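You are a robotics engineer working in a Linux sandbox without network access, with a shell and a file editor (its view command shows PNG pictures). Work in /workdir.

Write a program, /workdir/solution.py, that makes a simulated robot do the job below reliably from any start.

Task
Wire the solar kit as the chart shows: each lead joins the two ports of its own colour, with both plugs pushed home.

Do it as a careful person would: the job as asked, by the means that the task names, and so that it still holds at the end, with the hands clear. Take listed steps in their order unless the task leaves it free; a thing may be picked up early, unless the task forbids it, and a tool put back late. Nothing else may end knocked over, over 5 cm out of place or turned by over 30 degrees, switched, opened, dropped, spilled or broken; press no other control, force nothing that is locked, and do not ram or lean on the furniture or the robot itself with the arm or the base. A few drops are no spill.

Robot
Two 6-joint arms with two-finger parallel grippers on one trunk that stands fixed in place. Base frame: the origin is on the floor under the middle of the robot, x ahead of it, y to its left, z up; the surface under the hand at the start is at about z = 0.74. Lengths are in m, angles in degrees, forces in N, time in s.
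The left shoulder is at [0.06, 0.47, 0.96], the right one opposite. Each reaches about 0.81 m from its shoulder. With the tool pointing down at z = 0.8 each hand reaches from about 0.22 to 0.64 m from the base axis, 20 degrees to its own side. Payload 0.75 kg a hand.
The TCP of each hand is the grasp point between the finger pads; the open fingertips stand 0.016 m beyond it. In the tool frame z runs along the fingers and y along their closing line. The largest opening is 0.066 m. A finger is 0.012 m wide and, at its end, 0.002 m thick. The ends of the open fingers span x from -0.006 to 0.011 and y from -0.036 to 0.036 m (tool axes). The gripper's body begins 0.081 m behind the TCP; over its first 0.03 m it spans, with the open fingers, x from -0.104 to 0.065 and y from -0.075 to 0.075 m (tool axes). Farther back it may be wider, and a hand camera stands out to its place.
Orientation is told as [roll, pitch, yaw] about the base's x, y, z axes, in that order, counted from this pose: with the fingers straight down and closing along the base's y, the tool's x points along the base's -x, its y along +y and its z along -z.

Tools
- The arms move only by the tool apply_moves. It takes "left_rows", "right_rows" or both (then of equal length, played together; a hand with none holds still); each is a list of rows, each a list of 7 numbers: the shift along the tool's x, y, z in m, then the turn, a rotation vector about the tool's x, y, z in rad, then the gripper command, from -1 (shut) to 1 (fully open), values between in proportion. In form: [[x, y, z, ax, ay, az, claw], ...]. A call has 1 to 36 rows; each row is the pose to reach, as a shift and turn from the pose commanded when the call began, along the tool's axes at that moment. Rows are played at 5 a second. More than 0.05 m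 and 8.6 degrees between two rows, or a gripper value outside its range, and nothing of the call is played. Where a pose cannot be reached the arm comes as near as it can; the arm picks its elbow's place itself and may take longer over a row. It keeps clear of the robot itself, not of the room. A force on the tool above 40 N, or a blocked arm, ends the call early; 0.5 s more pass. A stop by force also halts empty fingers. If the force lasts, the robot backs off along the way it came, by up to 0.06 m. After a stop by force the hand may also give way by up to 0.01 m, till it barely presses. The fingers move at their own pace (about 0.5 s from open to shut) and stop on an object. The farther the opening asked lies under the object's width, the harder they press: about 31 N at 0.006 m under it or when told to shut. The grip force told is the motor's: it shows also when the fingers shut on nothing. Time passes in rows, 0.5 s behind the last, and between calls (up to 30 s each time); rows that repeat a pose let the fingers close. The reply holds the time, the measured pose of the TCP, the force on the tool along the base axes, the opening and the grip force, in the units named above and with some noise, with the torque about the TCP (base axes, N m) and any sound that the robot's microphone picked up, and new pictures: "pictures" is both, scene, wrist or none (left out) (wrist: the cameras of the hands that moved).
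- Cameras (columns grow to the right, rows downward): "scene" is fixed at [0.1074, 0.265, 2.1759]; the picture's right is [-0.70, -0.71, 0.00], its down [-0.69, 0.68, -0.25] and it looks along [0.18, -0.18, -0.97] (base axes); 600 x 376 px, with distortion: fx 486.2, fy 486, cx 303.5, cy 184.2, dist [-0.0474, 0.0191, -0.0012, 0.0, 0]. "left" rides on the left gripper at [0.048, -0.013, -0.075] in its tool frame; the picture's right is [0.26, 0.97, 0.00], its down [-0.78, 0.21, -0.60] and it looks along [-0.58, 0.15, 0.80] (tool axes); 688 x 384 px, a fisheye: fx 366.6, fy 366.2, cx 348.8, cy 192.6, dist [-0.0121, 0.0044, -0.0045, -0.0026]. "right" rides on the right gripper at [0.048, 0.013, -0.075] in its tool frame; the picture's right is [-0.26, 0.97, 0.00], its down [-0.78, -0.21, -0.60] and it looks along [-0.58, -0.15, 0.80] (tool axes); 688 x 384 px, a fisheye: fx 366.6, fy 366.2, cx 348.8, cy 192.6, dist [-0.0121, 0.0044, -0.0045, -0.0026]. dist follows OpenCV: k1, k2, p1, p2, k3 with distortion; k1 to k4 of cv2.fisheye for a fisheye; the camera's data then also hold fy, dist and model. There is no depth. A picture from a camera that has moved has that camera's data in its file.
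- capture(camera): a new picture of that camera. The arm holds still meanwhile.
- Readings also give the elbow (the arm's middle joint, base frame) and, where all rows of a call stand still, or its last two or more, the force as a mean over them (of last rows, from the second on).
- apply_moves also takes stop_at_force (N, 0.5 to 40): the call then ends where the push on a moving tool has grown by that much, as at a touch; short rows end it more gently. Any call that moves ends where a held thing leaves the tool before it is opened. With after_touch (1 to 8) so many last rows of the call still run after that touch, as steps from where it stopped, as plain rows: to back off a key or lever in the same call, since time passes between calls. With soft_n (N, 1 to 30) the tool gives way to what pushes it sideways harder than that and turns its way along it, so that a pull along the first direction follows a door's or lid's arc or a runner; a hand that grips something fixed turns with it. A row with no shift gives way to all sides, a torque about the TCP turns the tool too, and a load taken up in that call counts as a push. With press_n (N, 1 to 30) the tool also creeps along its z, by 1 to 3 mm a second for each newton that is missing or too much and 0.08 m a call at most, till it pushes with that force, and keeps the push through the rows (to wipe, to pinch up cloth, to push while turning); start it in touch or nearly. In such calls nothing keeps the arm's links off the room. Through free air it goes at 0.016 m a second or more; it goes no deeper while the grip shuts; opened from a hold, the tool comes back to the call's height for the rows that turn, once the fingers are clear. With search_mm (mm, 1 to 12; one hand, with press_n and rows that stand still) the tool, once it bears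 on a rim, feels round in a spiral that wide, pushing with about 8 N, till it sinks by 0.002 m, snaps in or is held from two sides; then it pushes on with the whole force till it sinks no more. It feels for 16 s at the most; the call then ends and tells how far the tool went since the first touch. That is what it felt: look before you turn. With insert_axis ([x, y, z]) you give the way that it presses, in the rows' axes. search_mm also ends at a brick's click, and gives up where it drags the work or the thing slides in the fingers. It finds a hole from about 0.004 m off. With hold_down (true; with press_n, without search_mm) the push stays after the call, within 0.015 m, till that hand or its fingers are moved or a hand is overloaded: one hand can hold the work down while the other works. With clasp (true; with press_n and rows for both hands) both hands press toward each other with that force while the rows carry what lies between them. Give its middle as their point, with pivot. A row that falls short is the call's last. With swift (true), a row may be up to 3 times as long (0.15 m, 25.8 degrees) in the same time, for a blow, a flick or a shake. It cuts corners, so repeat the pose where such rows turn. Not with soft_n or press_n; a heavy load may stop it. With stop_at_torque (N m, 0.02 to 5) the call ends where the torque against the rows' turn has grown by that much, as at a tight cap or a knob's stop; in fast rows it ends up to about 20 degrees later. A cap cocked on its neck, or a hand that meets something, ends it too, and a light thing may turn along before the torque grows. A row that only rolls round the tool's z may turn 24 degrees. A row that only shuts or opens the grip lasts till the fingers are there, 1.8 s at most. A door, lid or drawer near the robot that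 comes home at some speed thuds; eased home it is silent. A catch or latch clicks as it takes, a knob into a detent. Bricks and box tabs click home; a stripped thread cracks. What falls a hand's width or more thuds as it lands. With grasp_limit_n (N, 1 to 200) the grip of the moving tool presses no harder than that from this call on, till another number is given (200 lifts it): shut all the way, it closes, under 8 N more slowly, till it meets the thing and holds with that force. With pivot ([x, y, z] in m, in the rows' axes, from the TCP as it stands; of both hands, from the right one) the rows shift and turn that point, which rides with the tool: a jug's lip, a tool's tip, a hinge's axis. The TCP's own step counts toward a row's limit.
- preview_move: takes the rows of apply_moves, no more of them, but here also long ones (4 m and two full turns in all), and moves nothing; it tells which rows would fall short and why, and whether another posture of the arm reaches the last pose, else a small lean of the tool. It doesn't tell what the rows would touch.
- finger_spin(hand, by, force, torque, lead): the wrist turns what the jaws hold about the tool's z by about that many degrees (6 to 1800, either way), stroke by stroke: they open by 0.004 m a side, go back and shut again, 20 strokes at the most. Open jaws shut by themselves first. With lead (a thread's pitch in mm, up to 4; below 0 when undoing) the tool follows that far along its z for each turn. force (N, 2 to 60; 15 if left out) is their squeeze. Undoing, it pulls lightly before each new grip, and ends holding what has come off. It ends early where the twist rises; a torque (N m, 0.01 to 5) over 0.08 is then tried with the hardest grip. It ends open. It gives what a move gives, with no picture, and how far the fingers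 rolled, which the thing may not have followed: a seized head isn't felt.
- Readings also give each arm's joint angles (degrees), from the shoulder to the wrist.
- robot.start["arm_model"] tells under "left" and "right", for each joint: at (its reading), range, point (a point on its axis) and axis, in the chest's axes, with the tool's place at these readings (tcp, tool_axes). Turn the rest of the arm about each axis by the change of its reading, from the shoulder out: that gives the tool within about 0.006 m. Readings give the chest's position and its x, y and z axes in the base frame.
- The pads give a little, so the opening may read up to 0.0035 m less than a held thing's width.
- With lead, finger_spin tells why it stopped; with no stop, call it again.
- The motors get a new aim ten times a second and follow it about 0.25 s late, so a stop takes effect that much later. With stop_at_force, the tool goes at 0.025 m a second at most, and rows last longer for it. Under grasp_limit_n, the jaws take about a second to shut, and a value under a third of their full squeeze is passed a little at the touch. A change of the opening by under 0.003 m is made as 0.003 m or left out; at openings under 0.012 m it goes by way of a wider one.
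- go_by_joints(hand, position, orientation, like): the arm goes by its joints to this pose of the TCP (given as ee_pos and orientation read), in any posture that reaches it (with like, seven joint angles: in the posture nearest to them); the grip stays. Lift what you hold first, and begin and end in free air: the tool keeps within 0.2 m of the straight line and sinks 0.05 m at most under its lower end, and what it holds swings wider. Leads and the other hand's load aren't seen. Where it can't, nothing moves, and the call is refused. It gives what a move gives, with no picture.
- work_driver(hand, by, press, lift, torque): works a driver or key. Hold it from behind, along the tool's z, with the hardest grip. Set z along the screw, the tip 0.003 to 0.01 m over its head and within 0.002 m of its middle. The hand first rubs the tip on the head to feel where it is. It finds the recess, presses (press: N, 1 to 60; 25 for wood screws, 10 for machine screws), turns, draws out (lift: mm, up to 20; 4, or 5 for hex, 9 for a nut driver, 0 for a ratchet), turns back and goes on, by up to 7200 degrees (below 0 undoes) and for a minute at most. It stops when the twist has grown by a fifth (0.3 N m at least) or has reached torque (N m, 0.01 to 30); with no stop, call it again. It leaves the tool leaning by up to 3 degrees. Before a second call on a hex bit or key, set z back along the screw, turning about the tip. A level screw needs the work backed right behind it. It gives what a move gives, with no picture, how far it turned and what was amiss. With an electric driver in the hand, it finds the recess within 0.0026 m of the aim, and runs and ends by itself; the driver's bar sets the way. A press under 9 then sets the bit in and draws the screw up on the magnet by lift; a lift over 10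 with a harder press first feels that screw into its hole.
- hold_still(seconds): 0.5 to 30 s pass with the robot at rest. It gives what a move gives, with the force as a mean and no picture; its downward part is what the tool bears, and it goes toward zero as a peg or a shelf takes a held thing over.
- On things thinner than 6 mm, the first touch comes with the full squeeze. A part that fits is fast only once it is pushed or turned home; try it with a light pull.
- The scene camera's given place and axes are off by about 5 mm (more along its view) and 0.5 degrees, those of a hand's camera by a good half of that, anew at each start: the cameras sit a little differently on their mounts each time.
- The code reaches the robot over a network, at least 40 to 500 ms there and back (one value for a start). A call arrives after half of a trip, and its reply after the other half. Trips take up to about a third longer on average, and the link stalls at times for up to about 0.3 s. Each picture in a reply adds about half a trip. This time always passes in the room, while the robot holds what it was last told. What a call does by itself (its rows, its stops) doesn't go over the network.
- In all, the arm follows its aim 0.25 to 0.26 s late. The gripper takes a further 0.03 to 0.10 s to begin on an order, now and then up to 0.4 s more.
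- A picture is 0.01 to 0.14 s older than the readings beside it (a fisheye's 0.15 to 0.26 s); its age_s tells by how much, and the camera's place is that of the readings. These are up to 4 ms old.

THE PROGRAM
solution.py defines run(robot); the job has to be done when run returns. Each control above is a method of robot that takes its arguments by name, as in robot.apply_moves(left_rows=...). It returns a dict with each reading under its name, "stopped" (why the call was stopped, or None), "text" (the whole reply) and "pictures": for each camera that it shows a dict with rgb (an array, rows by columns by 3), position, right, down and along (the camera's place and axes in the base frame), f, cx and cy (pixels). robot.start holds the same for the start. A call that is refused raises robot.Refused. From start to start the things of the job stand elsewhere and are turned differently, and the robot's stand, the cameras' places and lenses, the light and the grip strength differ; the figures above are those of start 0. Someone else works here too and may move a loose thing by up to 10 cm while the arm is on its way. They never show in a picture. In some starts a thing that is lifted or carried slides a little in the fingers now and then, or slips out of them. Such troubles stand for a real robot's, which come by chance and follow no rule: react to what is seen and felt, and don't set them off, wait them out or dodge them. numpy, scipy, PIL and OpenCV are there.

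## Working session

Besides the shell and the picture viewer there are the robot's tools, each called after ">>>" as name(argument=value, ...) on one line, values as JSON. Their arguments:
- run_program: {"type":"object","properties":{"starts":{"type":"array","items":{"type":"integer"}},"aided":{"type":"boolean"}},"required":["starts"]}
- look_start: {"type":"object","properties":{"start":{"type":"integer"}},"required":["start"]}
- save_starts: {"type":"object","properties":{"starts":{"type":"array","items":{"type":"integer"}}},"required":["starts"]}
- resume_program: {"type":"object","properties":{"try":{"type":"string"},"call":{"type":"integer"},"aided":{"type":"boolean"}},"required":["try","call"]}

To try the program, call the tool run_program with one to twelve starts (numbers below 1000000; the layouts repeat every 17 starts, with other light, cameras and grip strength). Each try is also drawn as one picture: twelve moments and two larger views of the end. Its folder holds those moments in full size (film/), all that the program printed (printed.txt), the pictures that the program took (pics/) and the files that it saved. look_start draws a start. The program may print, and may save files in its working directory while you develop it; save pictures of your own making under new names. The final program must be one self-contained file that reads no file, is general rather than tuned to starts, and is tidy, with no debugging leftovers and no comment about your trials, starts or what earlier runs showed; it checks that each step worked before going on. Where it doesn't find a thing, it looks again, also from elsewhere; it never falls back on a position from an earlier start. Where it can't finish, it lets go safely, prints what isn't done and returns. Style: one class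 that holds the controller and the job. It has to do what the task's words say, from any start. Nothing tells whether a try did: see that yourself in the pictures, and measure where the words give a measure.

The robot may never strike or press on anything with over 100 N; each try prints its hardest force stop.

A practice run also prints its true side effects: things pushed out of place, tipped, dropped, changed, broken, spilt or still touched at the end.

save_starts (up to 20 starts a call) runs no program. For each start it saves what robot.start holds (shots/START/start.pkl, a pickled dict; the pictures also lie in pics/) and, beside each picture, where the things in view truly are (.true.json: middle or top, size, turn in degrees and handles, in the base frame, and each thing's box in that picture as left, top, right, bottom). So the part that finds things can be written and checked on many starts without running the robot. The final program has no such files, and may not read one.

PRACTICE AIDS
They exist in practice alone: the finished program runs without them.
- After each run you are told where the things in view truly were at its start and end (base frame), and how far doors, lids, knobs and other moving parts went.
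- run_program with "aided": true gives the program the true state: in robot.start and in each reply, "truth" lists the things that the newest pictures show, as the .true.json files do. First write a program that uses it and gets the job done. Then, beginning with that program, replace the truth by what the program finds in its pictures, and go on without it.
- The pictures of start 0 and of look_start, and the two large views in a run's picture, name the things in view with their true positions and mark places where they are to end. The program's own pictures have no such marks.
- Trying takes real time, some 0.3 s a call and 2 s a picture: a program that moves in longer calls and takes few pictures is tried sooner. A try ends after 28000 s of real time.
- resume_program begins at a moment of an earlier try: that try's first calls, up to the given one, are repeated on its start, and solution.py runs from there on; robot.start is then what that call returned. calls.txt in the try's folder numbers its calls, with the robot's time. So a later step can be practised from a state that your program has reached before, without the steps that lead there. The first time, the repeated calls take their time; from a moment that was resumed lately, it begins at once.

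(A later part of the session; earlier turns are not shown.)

```bash
cd /workdir && sed -n 960,1529p solution.py | head -c 29500
```

```text
    # ------------------------------------------------------------ finding leads and plugs

    def sweep(self):
        """Look over the whole table with both hands, and trace the leads on it."""
        self.opening = dict.fromkeys(HANDS, FULL_OPENING)
        self.lag = {hand: np.zeros(6) for hand in HANDS}
        self.move({hand: self.reachable(hand, [raised(self.aloft(hand, self.goal[hand]), 0.02)])
                   for hand in HANDS}, pace=0.042)
        views, stations = [], list(zip(SWEEP, -np.flip(SWEEP)))
        for pair in stations[::1 if sum(goal[1, 3] for goal in self.goal.values()) < 0 else -1]:
            goals = {hand: self.reachable(hand, [hand_pose((0.35, y, 1.04), -15, -90 * SIDE[hand])])
                     for hand, y in zip(HANDS, pair)}
            self.move(goals, pace=0.042, rest=2)
            views += [self.look(hand) for hand in HANDS]
        self.trace(views)

    def trace(self, views):
        places = table_places(np.zeros(2), 1.0, self.face[0, 3])
        labels = fused_labels(views, places)
        self.litter, self.leads = places[labels >= 0], {}
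        for colour in self.lanes:
            anchors = [carried(home, SLEEVE_END) for home in self.seated(colour)]
            lead = len(anchors) < 2 and trace_lead(colour, places, labels, (anchors + [None])[0])
            if lead:
                self.leads[colour] = lead
                self.whereabouts[colour] = lead.points[lead.along < 0.01].mean(0)

    def scan(self, colour, slant):
        """Look down on where a lead's loose plugs last were, and tell those that are seen."""
        place, options = self.whereabouts[colour], []
        for hand, yaw, back in product(HANDS, (0, -20, 20, -40, 40), (0.07, 0.10, 0.04)):
            pose = shifted(hand_pose((*place[:2], LYING), 0, yaw), back, -SIDE[hand] * 0.02, -0.17)
            pose[0, 3] = np.clip(pose[0, 3], 0.26, self.face[0, 3] - 0.1)
            cost = abs(yaw - slant) / 100 + 8 * abs(back - 0.07) - SIDE[hand] * place[1]
            options.append((self.margin(hand, pose) < 3, cost, hand, pose))
        *_, hand, pose = min(options, key=lambda option: option[:2])
        self.opening[hand] = FULL_OPENING
        self.travel(hand, pose)
        plugs = find_plugs(self.look(hand), colour, self.face[0, 3], self.seated(colour))
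        if plugs:
            self.whereabouts[colour] = np.mean([plug.pose[:3, 3] for plug in plugs], 0)
        return plugs

    def find(self, colour):
        """The loose plugs of a lead; where one is missing, it is sought from elsewhere."""
        wanted, found = 2 - len(self.seated(colour)), []
        for slant in (0, -30, 30):
            place, plugs = self.whereabouts[colour], self.scan(colour, slant)
            if np.linalg.norm(self.whereabouts[colour] - place) > 0.06:
                plugs = self.scan(colour, slant) or plugs
            found += [plug for plug in plugs
                      if all(distance(plug.pose, other.pose) > 0.012 for other in found)]
            if len(found) >= wanted:
                break
            if not found and slant == 0:
                self.sweep()
        return sorted(found, key=lambda plug: -plug.score)[:wanted]

    # ------------------------------------------------------------ laying leads out

    def cord_grips(self, lead, whole):
        """The best ways to grip a cord: in its middle to move the whole lead, else near a plug."""
        amiss = np.abs(lead.along - (HALF_LEAD if whole else 0.08))
        near = np.flatnonzero(amiss < amiss.min() + 0.05)
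        near = near[::1 + len(near) // 50]
        spots = cord_poses(lead.points, lead.points[near])
        costs = (300 if whole else 100) * amiss[near]
        costs += 0.25 * covered(spots, self.litter, 0.012, 0.012, 0.017)
        costs += 15 * covered(spots, self.bad_spots, 0.015, 0.015, 0.015)
        costs += 500 * (0.045 - distance_matrix(spots[:, :3, 3], lead.buried)).clip(0).sum(1)
        ways = np.array(list(product(range(-45, 46, 15), (0, -15, 15, -30, 30), (0, -12, 12))))
        costs = costs[:, None] - costs.min() + np.abs(ways) @ (0.08, 0.12, 0.3)
        for hand, yaw in product(HANDS, (-90, 90)):
            turns = [turned(yaw=180 * (abs(heading(spot) - yaw) > 90)) for spot in spots]
            grasps = (spots @ turns)[:, None] @ [cord_hold(*way) for way in ways]
            margin = self.margin_along(hand, shifted(grasps, z=-0.05), grasps)
            worth = np.where(margin > 2, np.minimum(margin, 10) - costs, -np.inf)
            index, way = np.unravel_index(worth.argmax(), worth.shape)
            along, spot = lead.along[near[index]], spots[index]
            offsets = lead.points - spot[:3, 3]
            ahead = whole | (lead.along < along) & (np.linalg.norm(offsets, axis=1) < 0.03)
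            course = np.angle(offsets[ahead].sum(0) @ (1, 1j, 0), deg=True)
            if worth.max() > -np.inf:
                yield Record(hand=hand, lead=lead, spot=spot, grasp=grasps[index, way],
                             pinch=turned(yaw=course, at=spot[:3, 3]), worth=worth.max(),
                             length=HALF_LEAD + 0.025 if whole else along + 0.035)

    def carries(self, grip, places, costs):
        """Ways to lift a gripped cord and to draw its plugs down onto each of these places.

        The lead turns with the hand, which leans over only as far as its reach demands."""
        def steps(shares):
            return np.array([frame(grip.length * np.array([x, 0, z])) for x, z in shares])

        laying = shifted(places, 0.025 - 0.92 * grip.length, 0, 0.012)[:, None] @ steps(LAYING)
        pinches = np.hstack([[grip.pinch @ steps(LIFTING)] * len(places), laying])
        if grip.lead.anchor is not None:
            offsets = pinches[..., :3, 3] - grip.lead.anchor
            taut = (np.linalg.norm(offsets, axis=-1) + grip.length - 0.035 - LEAD_REACH).clip(0)
            pinches[..., :3, 3] -= taut[..., None] * unit(offsets)
            costs = costs + 500 * taut[:, len(LIFTING):].max(1)
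        leans = np.array(list(product(range(-60, 61, 12), range(-30, 31, 10))))
        holds = np.array([turned(*lean) for lean in leans]) @ inverse(grip.pinch) @ grip.grasp
        poses = pinches[:, :, None] @ holds
        margin = self.margin(grip.hand, poses)
        worth = np.where(margin > 2, np.minimum(margin, 6) - np.hypot(*leans.T) / 4, -np.inf)
        for options, worths, cost in zip(poses, worth, costs):
            route = options[np.arange(len(options)), worths.argmax(1)]
            swing = np.abs(np.diff(self.posture(grip.hand, [grip.grasp, *route]), axis=0)).max()
            if worths.max(1).min() > -np.inf and swing < np.pi:
                yield Record(grip=grip, route=route,
                             worth=grip.worth + worths.max(1).mean() - cost - 2 * swing)

    def lane_carries(self, lead, urge=0):
        """Ways to take a whole lead to its lane or, while that cannot be, to a free one."""
        lane = self.lanes[lead.colour]
        out = FIRST_LANE + LANE_WIDTH * np.arange(4)
        lanes = self.middle + np.r_[-out, 0, out]
        places = np.array([self.lane_place(along) for along in lanes])
        others = self.litter[KDTree(lead.points).query(self.litter)[0] > 0]
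        now, amiss = lead.points[:, 1].mean(), np.abs(lanes - lane)
        taken = np.abs(lanes[:, None] - list(self.lanes.values())).min(1) < 0.01
        costs = (amiss > 0.01) * (90 - urge + 30 * taken + 60 * (np.abs(lanes - now) < 0.04))
        costs = costs + 40 * (amiss - abs(now - lane)) + 15 * len(lead.buried)
        costs += 0.5 * covered(places, others, HALF_LEAD, 0.03, 0.045)
        return [way for grip in self.cord_grips(lead, True)
                for way in self.carries(grip, places, costs)]

    def plug_carries(self, lead, port):
        """Ways to take one plug by its cord to a clear place, from which it can go to the port."""
        now = self.whereabouts[lead.colour]
        yaws = (0, -30, 30, -60, 60)
        places = np.array([turned(yaw=yaw, at=(x, y, CORD_LYING)) for yaw in yaws
                           for x in self.face[0, 3] - np.arange(0.09, 0.24, 0.025)
                           for y in np.arange(-0.55, 0.56, 0.02) if abs(y - now[1]) < 0.3])
        costs = 0.25 * covered(places, self.litter, 0.045, 0.035, 0.03)
        costs += 30 * np.linalg.norm(places[:, :3, 3] - now, axis=1) + 8 * np.abs(places[:, 1, 0])
        for swing in (-15, 15):
            plugs = raised(places @ turned(yaw=swing), LYING - CORD_LYING)
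            grips = self.direct_grips(plugs, port)
            costs -= np.max([grip.worth for grip in grips] + [np.full(len(places), -60)], 0) / 2
        if lead.anchor is not None:
            away = np.linalg.norm(places[:, :3, 3] - lead.anchor, axis=1)
            costs += 500 * (away - LEAD_REACH + 0.12).clip(0)
        best = costs.argsort()[:30]
        return [way for grip in self.cord_grips(lead, False)
                for way in self.carries(grip, places[best], costs[best])]

    def carry(self, way):
        """Pinch a cord on the table, lift it till its plugs hang free, and lay it down."""
        grip, hand, colour = way.grip, way.grip.hand, way.grip.lead.colour
        self.bad_spots = np.vstack([self.bad_spots, grip.spot[:3, 3]])
        self.make_room(hand, way.route)
        self.approach(hand, grip.grasp, CORD_OPENING)
        places = table_places(grip.spot[:3, 3], 0.018, self.face[0, 3], 0.001)
        points, seen = places[labels_at(self.look(hand), places) == LABEL[colour]], grip.spot
        if len(points) < 15:
            raise Trouble(f"the {colour} cord is not where it was")
        for _ in range(3):
            seen, = cord_poses(points, [seen[:3, 3]])
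        across = grip.spot[:3, 1]
        grasp = nudged(grip.grasp, across * (across @ (seen - grip.spot)[:3, 3]))
        self.close_in(hand, raised(grasp, -0.001))
        if not 0.001 < self.reading[hand + "_opening"] < 0.005:
            raise Trouble(f"the fingers did not get the {colour} cord alone")
        self.held[hand] = Record(colour=colour, grasp=grasp)
        self.lag[hand] = np.zeros(6)
        lifting, (above, *laying, end) = np.split(way.route, [len(LIFTING)])
        for goals in (lifting, [above]):
            self.stroke(hand, *goals, pace=0.02)
            if self.reading[hand + "_opening"] < 0.001:
                raise Trouble(f"the {colour} cord has slipped out")
        self.move({hand: []}, rest=3)
        self.stroke(hand, *laying)
        self.settle(hand, 0.6)
        self.stroke(hand, end)
        self.let_go(hand)
        self.bad_spots = self.bad_spots[:-1]

    def is_in_lane(self, lead):
        depth, along, _ = carried(inverse(self.lane_place(self.lanes[lead.colour])), lead.points).T
        plugs_ahead = np.median(depth[lead.along < 0.01]) > -0.08
        return plugs_ahead and np.percentile(np.abs(along), 95) < 0.07

    def in_the_way(self, lead):
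        """The colours of the other leads that lie in this one's lane."""
        lane = self.lane_place(self.lanes[lead.colour])[None]
        return [other.colour for other in self.leads.values()
                if other is not lead and covered(lane, other.points, HALF_LEAD, 0.03, 0.045) > 30]

    def sort_leads(self):
        """Lay each lead in its lane, so that no cord is later drawn over a loose plug."""
        tries = dict.fromkeys(self.lanes, 0)
        for _ in range(3 * len(self.lanes)):
            self.sweep()
            waiting = [lead for lead in self.leads.values()
                       if tries[lead.colour] < 5 and not self.is_in_lane(lead)]
            jams = [self.in_the_way(lead) for lead in waiting]
            ways = [way for lead in waiting for way in self.lane_carries(
                lead, max([50 / len(jam) ** 0.5 for jam in jams if lead.colour in jam] + [0]))]
            if not ways:
                break
            way = max(ways, key=lambda way: way.worth - 5 * tries[way.grip.lead.colour])
            tries[way.grip.lead.colour] += 1
            self.attempt(self.carry, way)

    def rearrange(self, port, whole):
        """Lay a lead, or one plug of it, so that a hand can take that plug to the port."""
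        self.sweep()
        lead = self.leads.get(port.colour)
        if not lead:
            raise Trouble(f"the {port.colour} lead was not found")
        ways = self.lane_carries(lead) if whole else self.plug_carries(lead, port)
        if not ways:
            raise Trouble(f"no hand can take the {port.colour} cord")
        self.carry(max(ways, key=lambda way: way.worth))
        self.sweep()

    # ------------------------------------------------------------ planning a plug's way

    def roll_for(self, hand, hold, port):
        """The roll about the pin that suits the arm best at a port, and its worth."""
        rolls = np.arange(-30, 31, 10)
        homes = np.array([self.home(port, roll) for roll in rolls])
        margin = self.margin_along(hand, shifted(homes, -0.085) @ hold, homes @ hold)
        pushing = joint_margin(self.arm[hand], self.posture(hand, shifted(homes, 0.015) @ hold))
        margin = np.minimum(margin, pushing)
        worth = np.where(margin > 3, np.minimum(margin, 12) - 0.15 * np.abs(rolls), -np.inf)
        return rolls[worth.argmax()], worth.max()

    def direct_grips(self, poses, port):
        """Grips that take plugs at these poses into the port. A plug gripped askew lines up."""
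        grips = []
        for hand, lean in product(HANDS, LEANS):
            hold = hand_pose(GRIP_POINT, lean)
            _, onward = self.roll_for(hand, hand_pose(GRIP_POINT, lean - 2), port)
            for twist in (0, -9, 9) if onward > -np.inf else ():
                grasp = poses @ turned(yaw=twist) @ hold
                margin = self.margin_along(hand, shifted(grasp, z=-0.05), grasp)
                worth = onward + np.minimum(margin, 10) - 0.15 * abs(lean - 44) - 0.4 * abs(twist)
                grips.append(Record(hand=hand, hold=hold, twist=twist,
                                    worth=np.where(margin > 2, worth, -np.inf)))
        return grips

    def shut_in(self, plug):
        """Whether the kit or a seated plug leaves the fingers no room at a lying plug."""
        behind = shifted(plug.pose, -0.02)[:2, 3]
        return carried(inverse(self.face), plug.pose[:3, 3])[0] > -0.018 or any(
            np.linalg.norm(shifted(self.home(port), -0.02)[:2, 3] - behind) < 0.035
            for port in self.ports if port.grip)

    def choose(self, plugs, ports, most_crowding):
        """A plug to take next, its port and its grip; None where no plug can be taken.

        The outer plug goes first only if its cord then keeps clear of the inner one."""
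        side = np.sign(self.lanes[ports[0].colour] - self.middle)
        pairs = list(zip(sorted(plugs, key=lambda plug: side * plug.pose[1, 3]),
                         sorted(ports, key=lambda port: side * port.along)))
        if len(pairs) == 2 and side * (pairs[1][1].along - pairs[0][0].pose[1, 3]) > 0.035:
            pairs.reverse()
        for plug, port in pairs:
            grips = [grip for grip in self.direct_grips(plug.pose, port) if grip.worth > -np.inf]
            if grips and plug.crowding < most_crowding and not self.shut_in(plug):
                return plug, port, max(grips, key=lambda grip: grip.worth)
        return None

    # ------------------------------------------------------------ handling a plug

    def close_in(self, hand, grasp):
        """Bring the open fingers down along their own line, ease off the table, and shut them."""
        for back in (0.026, 0.010, 0):
            before = self.reading[hand + "_force"][2]
            self.stroke(hand, shifted(grasp, z=-back))
            self.settle(hand, 0.6)
        load = self.reading[hand + "_force"][2] - before
        if load > 6:
            self.play({hand: [raised(self.aim[hand], load / UPWARD_STIFFNESS)] * 2})
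        self.set_fingers(hand, 0.0)

    def take(self, hand, plug, hold, askew=np.eye(4)):
        """Grip a plug by its sides. Tells whether it sits squarely between the fingers."""
        self.snapped = False
        self.close_in(hand, plug.pose @ askew @ hold)
        if self.reading[hand + "_opening"] < 0.003:
            raise Trouble(f"the fingers missed the {plug.colour} plug")
        if not 0.0115 < self.reading[hand + "_opening"] < 0.0145:
            self.set_fingers(hand, NARROW_OPENING)
            return False
        found = (inverse(plug.pose) @ self.pose(hand))[:3, 3] * (1, 0, 1)
        self.held[hand] = Record(colour=plug.colour, grasp=self.pose(hand),
                                 hold=hand_pose(found, lean_of(hold)))
        return True

    def pick(self, plug, grip):
        """Look at a lying plug from close by and grip it; one on its edge is gripped aslant."""
        hand = grip.hand
        grasp = turned(yaw=heading(plug.pose) + grip.twist, at=plug.pose[:3, 3]) @ grip.hold
        self.approach(hand, grasp, NARROW_OPENING + 0.0004 * abs(grip.twist))
        seen = best_fit(self.look(hand), plug.colour, plug.pose, DOUBT_LYING,
                        propped(plug.pose, plug.eye), DOUBT_PROPPED)
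        if seen.score < 0.5:
            raise Trouble(f"the {plug.colour} plug is not where it was")
        seen.pose = turned(yaw=heading(seen.pose), at=seen.pose[:3, 3])
        seen.pose[2, 3] = max(seen.pose[2, 3], LYING)
        for tilt in (0, -22, 22):
            askew = turned(tilt, 0, grip.twist, (0, 0, 0.003 * bool(tilt)))
            if not tilt or self.margin(hand, seen.pose @ askew @ grip.hold) > 0:
                if self.take(hand, seen, grip.hold, askew):
                    return
        raise Trouble(f"the {plug.colour} plug does not lie flat and free")

    def held_pose(self, hand):
        return self.pose(hand) @ inverse(self.held[hand].hold)

    def measure_hold(self, hand):
        """Look how the plug sits in the fingers."""
        held = self.held[hand]
        if self.reading[hand + "_opening"] < 0.008:
            raise Trouble(f"the {held.colour} plug has slipped out")
        view = self.look(hand, at_ports=True)
        square = hand_pose(held.hold[:3, 3] * (1, 0, 1), lean_of(held.hold))
        plug = fit_held(view, held.colour, self.pose(hand) @ inverse(square))
        hold = inverse(plug.pose) @ self.pose(hand)
        if not (plug.score > 0.5 and 22 < lean_of(hold) < 55
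                and -0.005 < carried(hold, FINGERTIP)[0] < BODY[0]):
            raise Trouble(f"the {held.colour} plug has slipped")
        held.hold = hold

    def let_go(self, hand):
        """Open the fingers and draw them back along their own line."""
        self.set_fingers(hand, NARROW_OPENING)
        self.held.pop(hand, None)
        away = [shifted(self.pose(hand), z=-0.055), raised(self.pose(hand), 0.04)]
        self.move({hand: self.reachable(hand, away)[:1]}, pace=0.015, rest=1)

    def put_back(self, hand):
        """Take what a hand holds straight off the kit, and down to where it was picked up."""
        pose, grasp = self.pose(hand), self.held[hand].grasp
        self.stroke(hand, nudged(pose, (self.aloft(hand, pose) - pose)[:3, 3] * (1, 0, 0)))
        self.travel(hand, raised(grasp, 0.025))
        self.settle(hand)
        self.stroke(hand, raised(grasp, 0.004))
        self.whereabouts[self.held[hand].colour] = grasp[:3, 3]

    # ------------------------------------------------------------ pushing a plug home

    def pin_at(self, hand, port):
        """How far the held pin is short of home, and how far across the port's axis."""
        x, *across = carried(inverse(self.home(port)) @ self.held_pose(hand), PIN_TIP) - PIN_TIP
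        return -x, np.array(across)

    def holding(self, hand, port, short, across=(0, 0)):
        """The tool's pose that holds the plug there."""
        return shifted(self.home(port), -short, *across) @ self.held[hand].hold

    def press(self, hand, port, short, across, force, down=0):
        """Push along the pin, by aiming each soft joint as far on as that force bends it."""
        arm, aside = self.arm[hand], self.face[:3, 1]
        angles = solve_joints(arm, self.holding(hand, port, short, across))
        lever = levers(arm, angles, carried(self.held_pose(hand), PIN_TIP))
        load = self.face[:3, :3] @ (force, 0, -down)
        waist = lever[0] @ load
        excess = waist - np.clip(waist, -MOST_WAIST_TORQUE, MOST_WAIST_TORQUE)
        load -= aside * excess / (lever[0] @ aside)
        return self.move({hand: [tool_at(arm, angles + lever @ load / JOINT_STIFFNESS)]}, 0.008, 1)

    def line_up(self, hand, port, aim):
        """Bring the pin into the port's mouth in ever shorter strokes."""
        for count, (short, share) in enumerate(APPROACH + 2 * APPROACH[-1:], 1):
            self.stroke(hand, self.holding(hand, port, short, aim), pace=0.009)
            self.settle(hand, share)
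            short, across = self.pin_at(hand, port)
            if count >= len(APPROACH) and np.linalg.norm(across - aim) < 0.0013:
                break
        if short > 2 * PIN_DEPTH or np.linalg.norm(across - aim) > 0.003:
            raise Trouble(f"something holds the {port.colour} plug back")
        outward = (SIDE[hand] * 0.0008, 0)
        self.stroke(hand, self.holding(hand, port, PIN_DEPTH - 0.001, aim + outward))

    def push(self, hand, port, aim, patience):
        """Push ever harder till the plug snaps in. A pin on the rim gets only so much force.

        The fingers bear above the pin and would tip the plug's rear up, so they also press down."""
        start, (short, across) = None, self.pin_at(hand, port)
        level = across[1]
        for force in () if self.snapped else PUSH_FORCES:
            down = DOWN_SHARE * max(force - 10, 0) + DOWN_STIFFNESS * (across[1] - level)
            steer = aim + (across - aim) * (0.5, -0.5) - (0, 0.0005)
            free = self.press(hand, port, short - 0.001, steer, force, down)
            before, (short, across) = short, self.pin_at(hand, port)
            start = short if start is None else start
            level = across[1] if force < 15 or before > PIN_DEPTH - 0.001 else level
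            on_rim = force >= patience and short > max(PIN_DEPTH, start) - 0.002
            bound = before - short < 0.0004 and np.linalg.norm(self.reading[hand + "_force"]) > 34
            if self.snapped or not free or on_rim or bound or across[1] - aim[1] > 0.003:
                break
        self.press(hand, port, short, across, 0)
        return self.snapped

    def draw_out(self, hand, port):
        """Pull the held plug back, ever harder, till its pin is clear of the port."""
        for force in PULL_FORCES:
            self.press(hand, port, self.pin_at(hand, port)[0] + 0.003, (0, 0), -force)
            if self.reading[hand + "_opening"] < 0.008:
                break
            if self.pin_at(hand, port)[0] > 2 * PIN_DEPTH:
                port.grip, port.home, self.snapped = None, False, False
                return self.stroke(hand, self.holding(hand, port, 0.05), pace=0.015)
        self.leave(hand, port)
        raise Trouble(f"the {port.colour} plug would not come out")

    def insert(self, hand, port):
        """Line the held plug up with the port and push it in; after a miss, try beside it."""
        held, misses = self.held[hand], []
        port.roll, _ = self.roll_for(hand, held.hold, port)
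        for patience in (16, 16, 20, 20, 26, 26):
            before = self.holding(hand, port, 0.085)
            self.travel(hand, raised(shifted(before, 0.012), 0.02), raised(before, -0.01))
            self.settle(hand)
            self.measure_hold(hand)
            port.roll, worth = self.roll_for(hand, held.hold, port)
            if worth == -np.inf:
                raise Trouble(f"the {held.colour} plug sits badly in the fingers")
            aim = next_aim(misses)
            self.line_up(hand, port, aim)
            misses.append(self.pin_at(hand, port)[1])
            if self.push(hand, port, aim, patience) or self.pin_at(hand, port)[0] < PIN_DEPTH / 2:
                return self.leave(hand, port)
            self.draw_out(hand, port)
        raise Trouble(f"the {held.colour} plug did not find its hole")

    def leave(self, hand, port):
        """Let go of a plug in its port, and see that it stays. It may snap in only then."""
        held = self.held[hand]
        port.grip = Record(hand=hand, hold=hand_pose(GRIP_POINT, lean_of(held.hold)),
                           grasp=held.grasp)
        self.let_go(hand)
        port.home = port.sure = self.snapped
        self.check(port)

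    def fit_seated(self, port):
        """The plug in a port as a new picture shows it."""
        view, home = self.look(port.grip.hand), self.home(port)
        if any(np.linalg.norm(ring.place - carried(home, (BODY[0], 0, 0))) < 0.015
               for ring in find_rings(view, self.face)):
            self.whereabouts[port.colour] = shifted(home, -0.04)[:3, 3]
            port.grip, port.home = None, False
            raise Trouble(f"a {port.colour} plug has come out")
        started = [shifted(home, -0.005) @ turned(pitch=pitch) for pitch in (0, 8)]
        return best_fit(view, port.colour, home, DOUBT_SEATED, started, DOUBT_STARTED)

    def check(self, port):
        """Look whether a plug is in the port, and how deep; in doubt, look from farther off."""
        hand, home, plug = port.grip.hand, self.home(port), self.fit_seated(port)
        if plug.score < 0.5:
            self.stroke(hand, nudged(self.pose(hand), (-0.035, 0, 0.02)))
            plug = max(plug, self.fit_seated(port), key=lambda fit: fit.score)
        short = -(inverse(home) @ plug.pose)[0, 3]
        port.home &= short < (0.006 if port.sure else 0.003) if plug.score > 0.5 else port.sure
        return Record(colour=port.colour, pose=shifted(home, -np.clip(short, 0, PIN_DEPTH)))

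    def inspect(self, port):
        """Go to a seated plug and look at it."""
        self.approach(port.grip.hand, shifted(self.home(port) @ port.grip.hold, z=-0.005),
                      PORT_OPENING)
        return self.check(port)

    def take_seated(self, port):
        """Look at a seated plug and grip it as before. Tells the hand that holds it."""
        plug, grip = self.inspect(port), port.grip
        port.grip = None
        square = self.take(grip.hand, plug, grip.hold)
        port.grip = grip
        if not square:
            self.let_go(grip.hand)
            raise Trouble(f"a cord is in the way of the {port.colour} plug")
        self.held[grip.hand].grasp = grip.grasp
        return grip.hand

    def push_again(self, port, afresh):
        """A plug that binds in its port is freed by a new grip, or else put in afresh."""
        hand = self.take_seated(port)
        if self.push(hand, port, np.zeros(2), 20) or not afresh:
            return self.leave(hand, port)
        self.draw_out(hand, port)
        self.insert(hand, port)

    def firm_up(self, port):
        """Press a seated plug once more, since a tug on its cord can draw it back a little."""
        hand = self.take_seated(port)
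        self.snapped = port.home
        for force in PUSH_FORCES:
            short, across = self.pin_at(hand, port)
            free = self.press(hand, port, short - 0.001, across, force, DOWN_SHARE * force / 2)
            if not free or np.linalg.norm(self.reading[hand + "_force"]) > FIRM_PUSH:
                break
        self.press(hand, port, *self.pin_at(hand, port), 0)
        self.leave(hand, port)

    # ------------------------------------------------------------ the job

    def advance(self, colour, setbacks):
        """Push one plug of a lead home or, where none can be taken, lay the lead better."""
        ports = [port for port in self.ports_of(colour) if not port.home]
        for port in ports:
            if port.grip:
                return self.push_again(port, afresh=setbacks % 2 == 0)
        plugs = self.find(colour) if setbacks % 4 != 3 else []
        choice = self.choose(plugs, ports, 0.2 + 0.15 * setbacks)
        if not choice or len(plugs) < len(ports) and not setbacks:
            return self.rearrange(ports[0], whole=len(ports) == 2 and setbacks % 3 != 1)
        plug, port, grip = choice
        self.pick(plug, grip)
        for mate in plugs:
            if mate is not plug:
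                self.whereabouts[colour] = mate.pose[:3, 3]
        self.insert(grip.hand, port)

    def attempt(self, step, *arguments):
        """Do a step; if it goes wrong, set down what the hands hold and open them."""
        try:
            step(*arguments)
        except Trouble as trouble:
            print(trouble)
            for hand in HANDS:
                with suppress(Trouble):
                    if hand in self.held and self.reading[hand + "_opening"] > 0.001:
                        self.put_back(hand)
                with suppress(Trouble):
                    if self.opening[hand] < CORD_OPENING:
                        self.let_go(hand)
            self.held.clear()

    def plugs_home(self, colour):
        return sum(port.home for port in self.ports_of(colour))

    def wire(self, colour):
        setbacks = 0
        for _ in range(10):
            before = self.plugs_home(colour)
            if before == 2:
                break
            self.attempt(self.advance, colour, setbacks)
            setbacks = 0 if self.plugs_home(colour) > before else setbacks + 1

    def wire_all(self):
   
```

```bash
cd /workdir && tail -50 solution.py; cp solution.py dev/sol_032_clean.py
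```

```text
        """Do a step; if it goes wrong, set down what the hands hold and open them."""
        try:
            step(*arguments)
        except Trouble as trouble:
            print(trouble)
            for hand in HANDS:
                with suppress(Trouble):
                    if hand in self.held and self.reading[hand + "_opening"] > 0.001:
                        self.put_back(hand)
                with suppress(Trouble):
                    if self.opening[hand] < CORD_OPENING:
                        self.let_go(hand)
            self.held.clear()

    def plugs_home(self, colour):
        return sum(port.home for port in self.ports_of(colour))

    def wire(self, colour):
        setbacks = 0
        for _ in range(10):
            before = self.plugs_home(colour)
            if before == 2:
                break
            self.attempt(self.advance, colour, setbacks)
            setbacks = 0 if self.plugs_home(colour) > before else setbacks + 1

    def wire_all(self):
        """Wire the leads from the middle out, go over every plug again, and mend what is amiss."""
        for _ in range(3):
            for colour in self.lanes:
                self.wire(colour)
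            for port in sorted(self.ports, key=lambda port: port.along):
                if port.grip:
                    self.attempt(self.firm_up, port)
            if all(self.plugs_home(colour) == 2 for colour in self.lanes):
                break

    def run(self):
        self.attempt(self.survey_kit)
        if self.lanes:
            self.attempt(self.sort_leads)
            self.wire_all()
            for hand in HANDS:
                self.attempt(self.park, hand)
        left = [colour for colour in COLOURS if self.plugs_home(colour) < 2]
        print("Not wired: " + ", ".join(left) if left else "All leads are wired.")


def run(robot):
    SolarKitWiring(robot).run()
```

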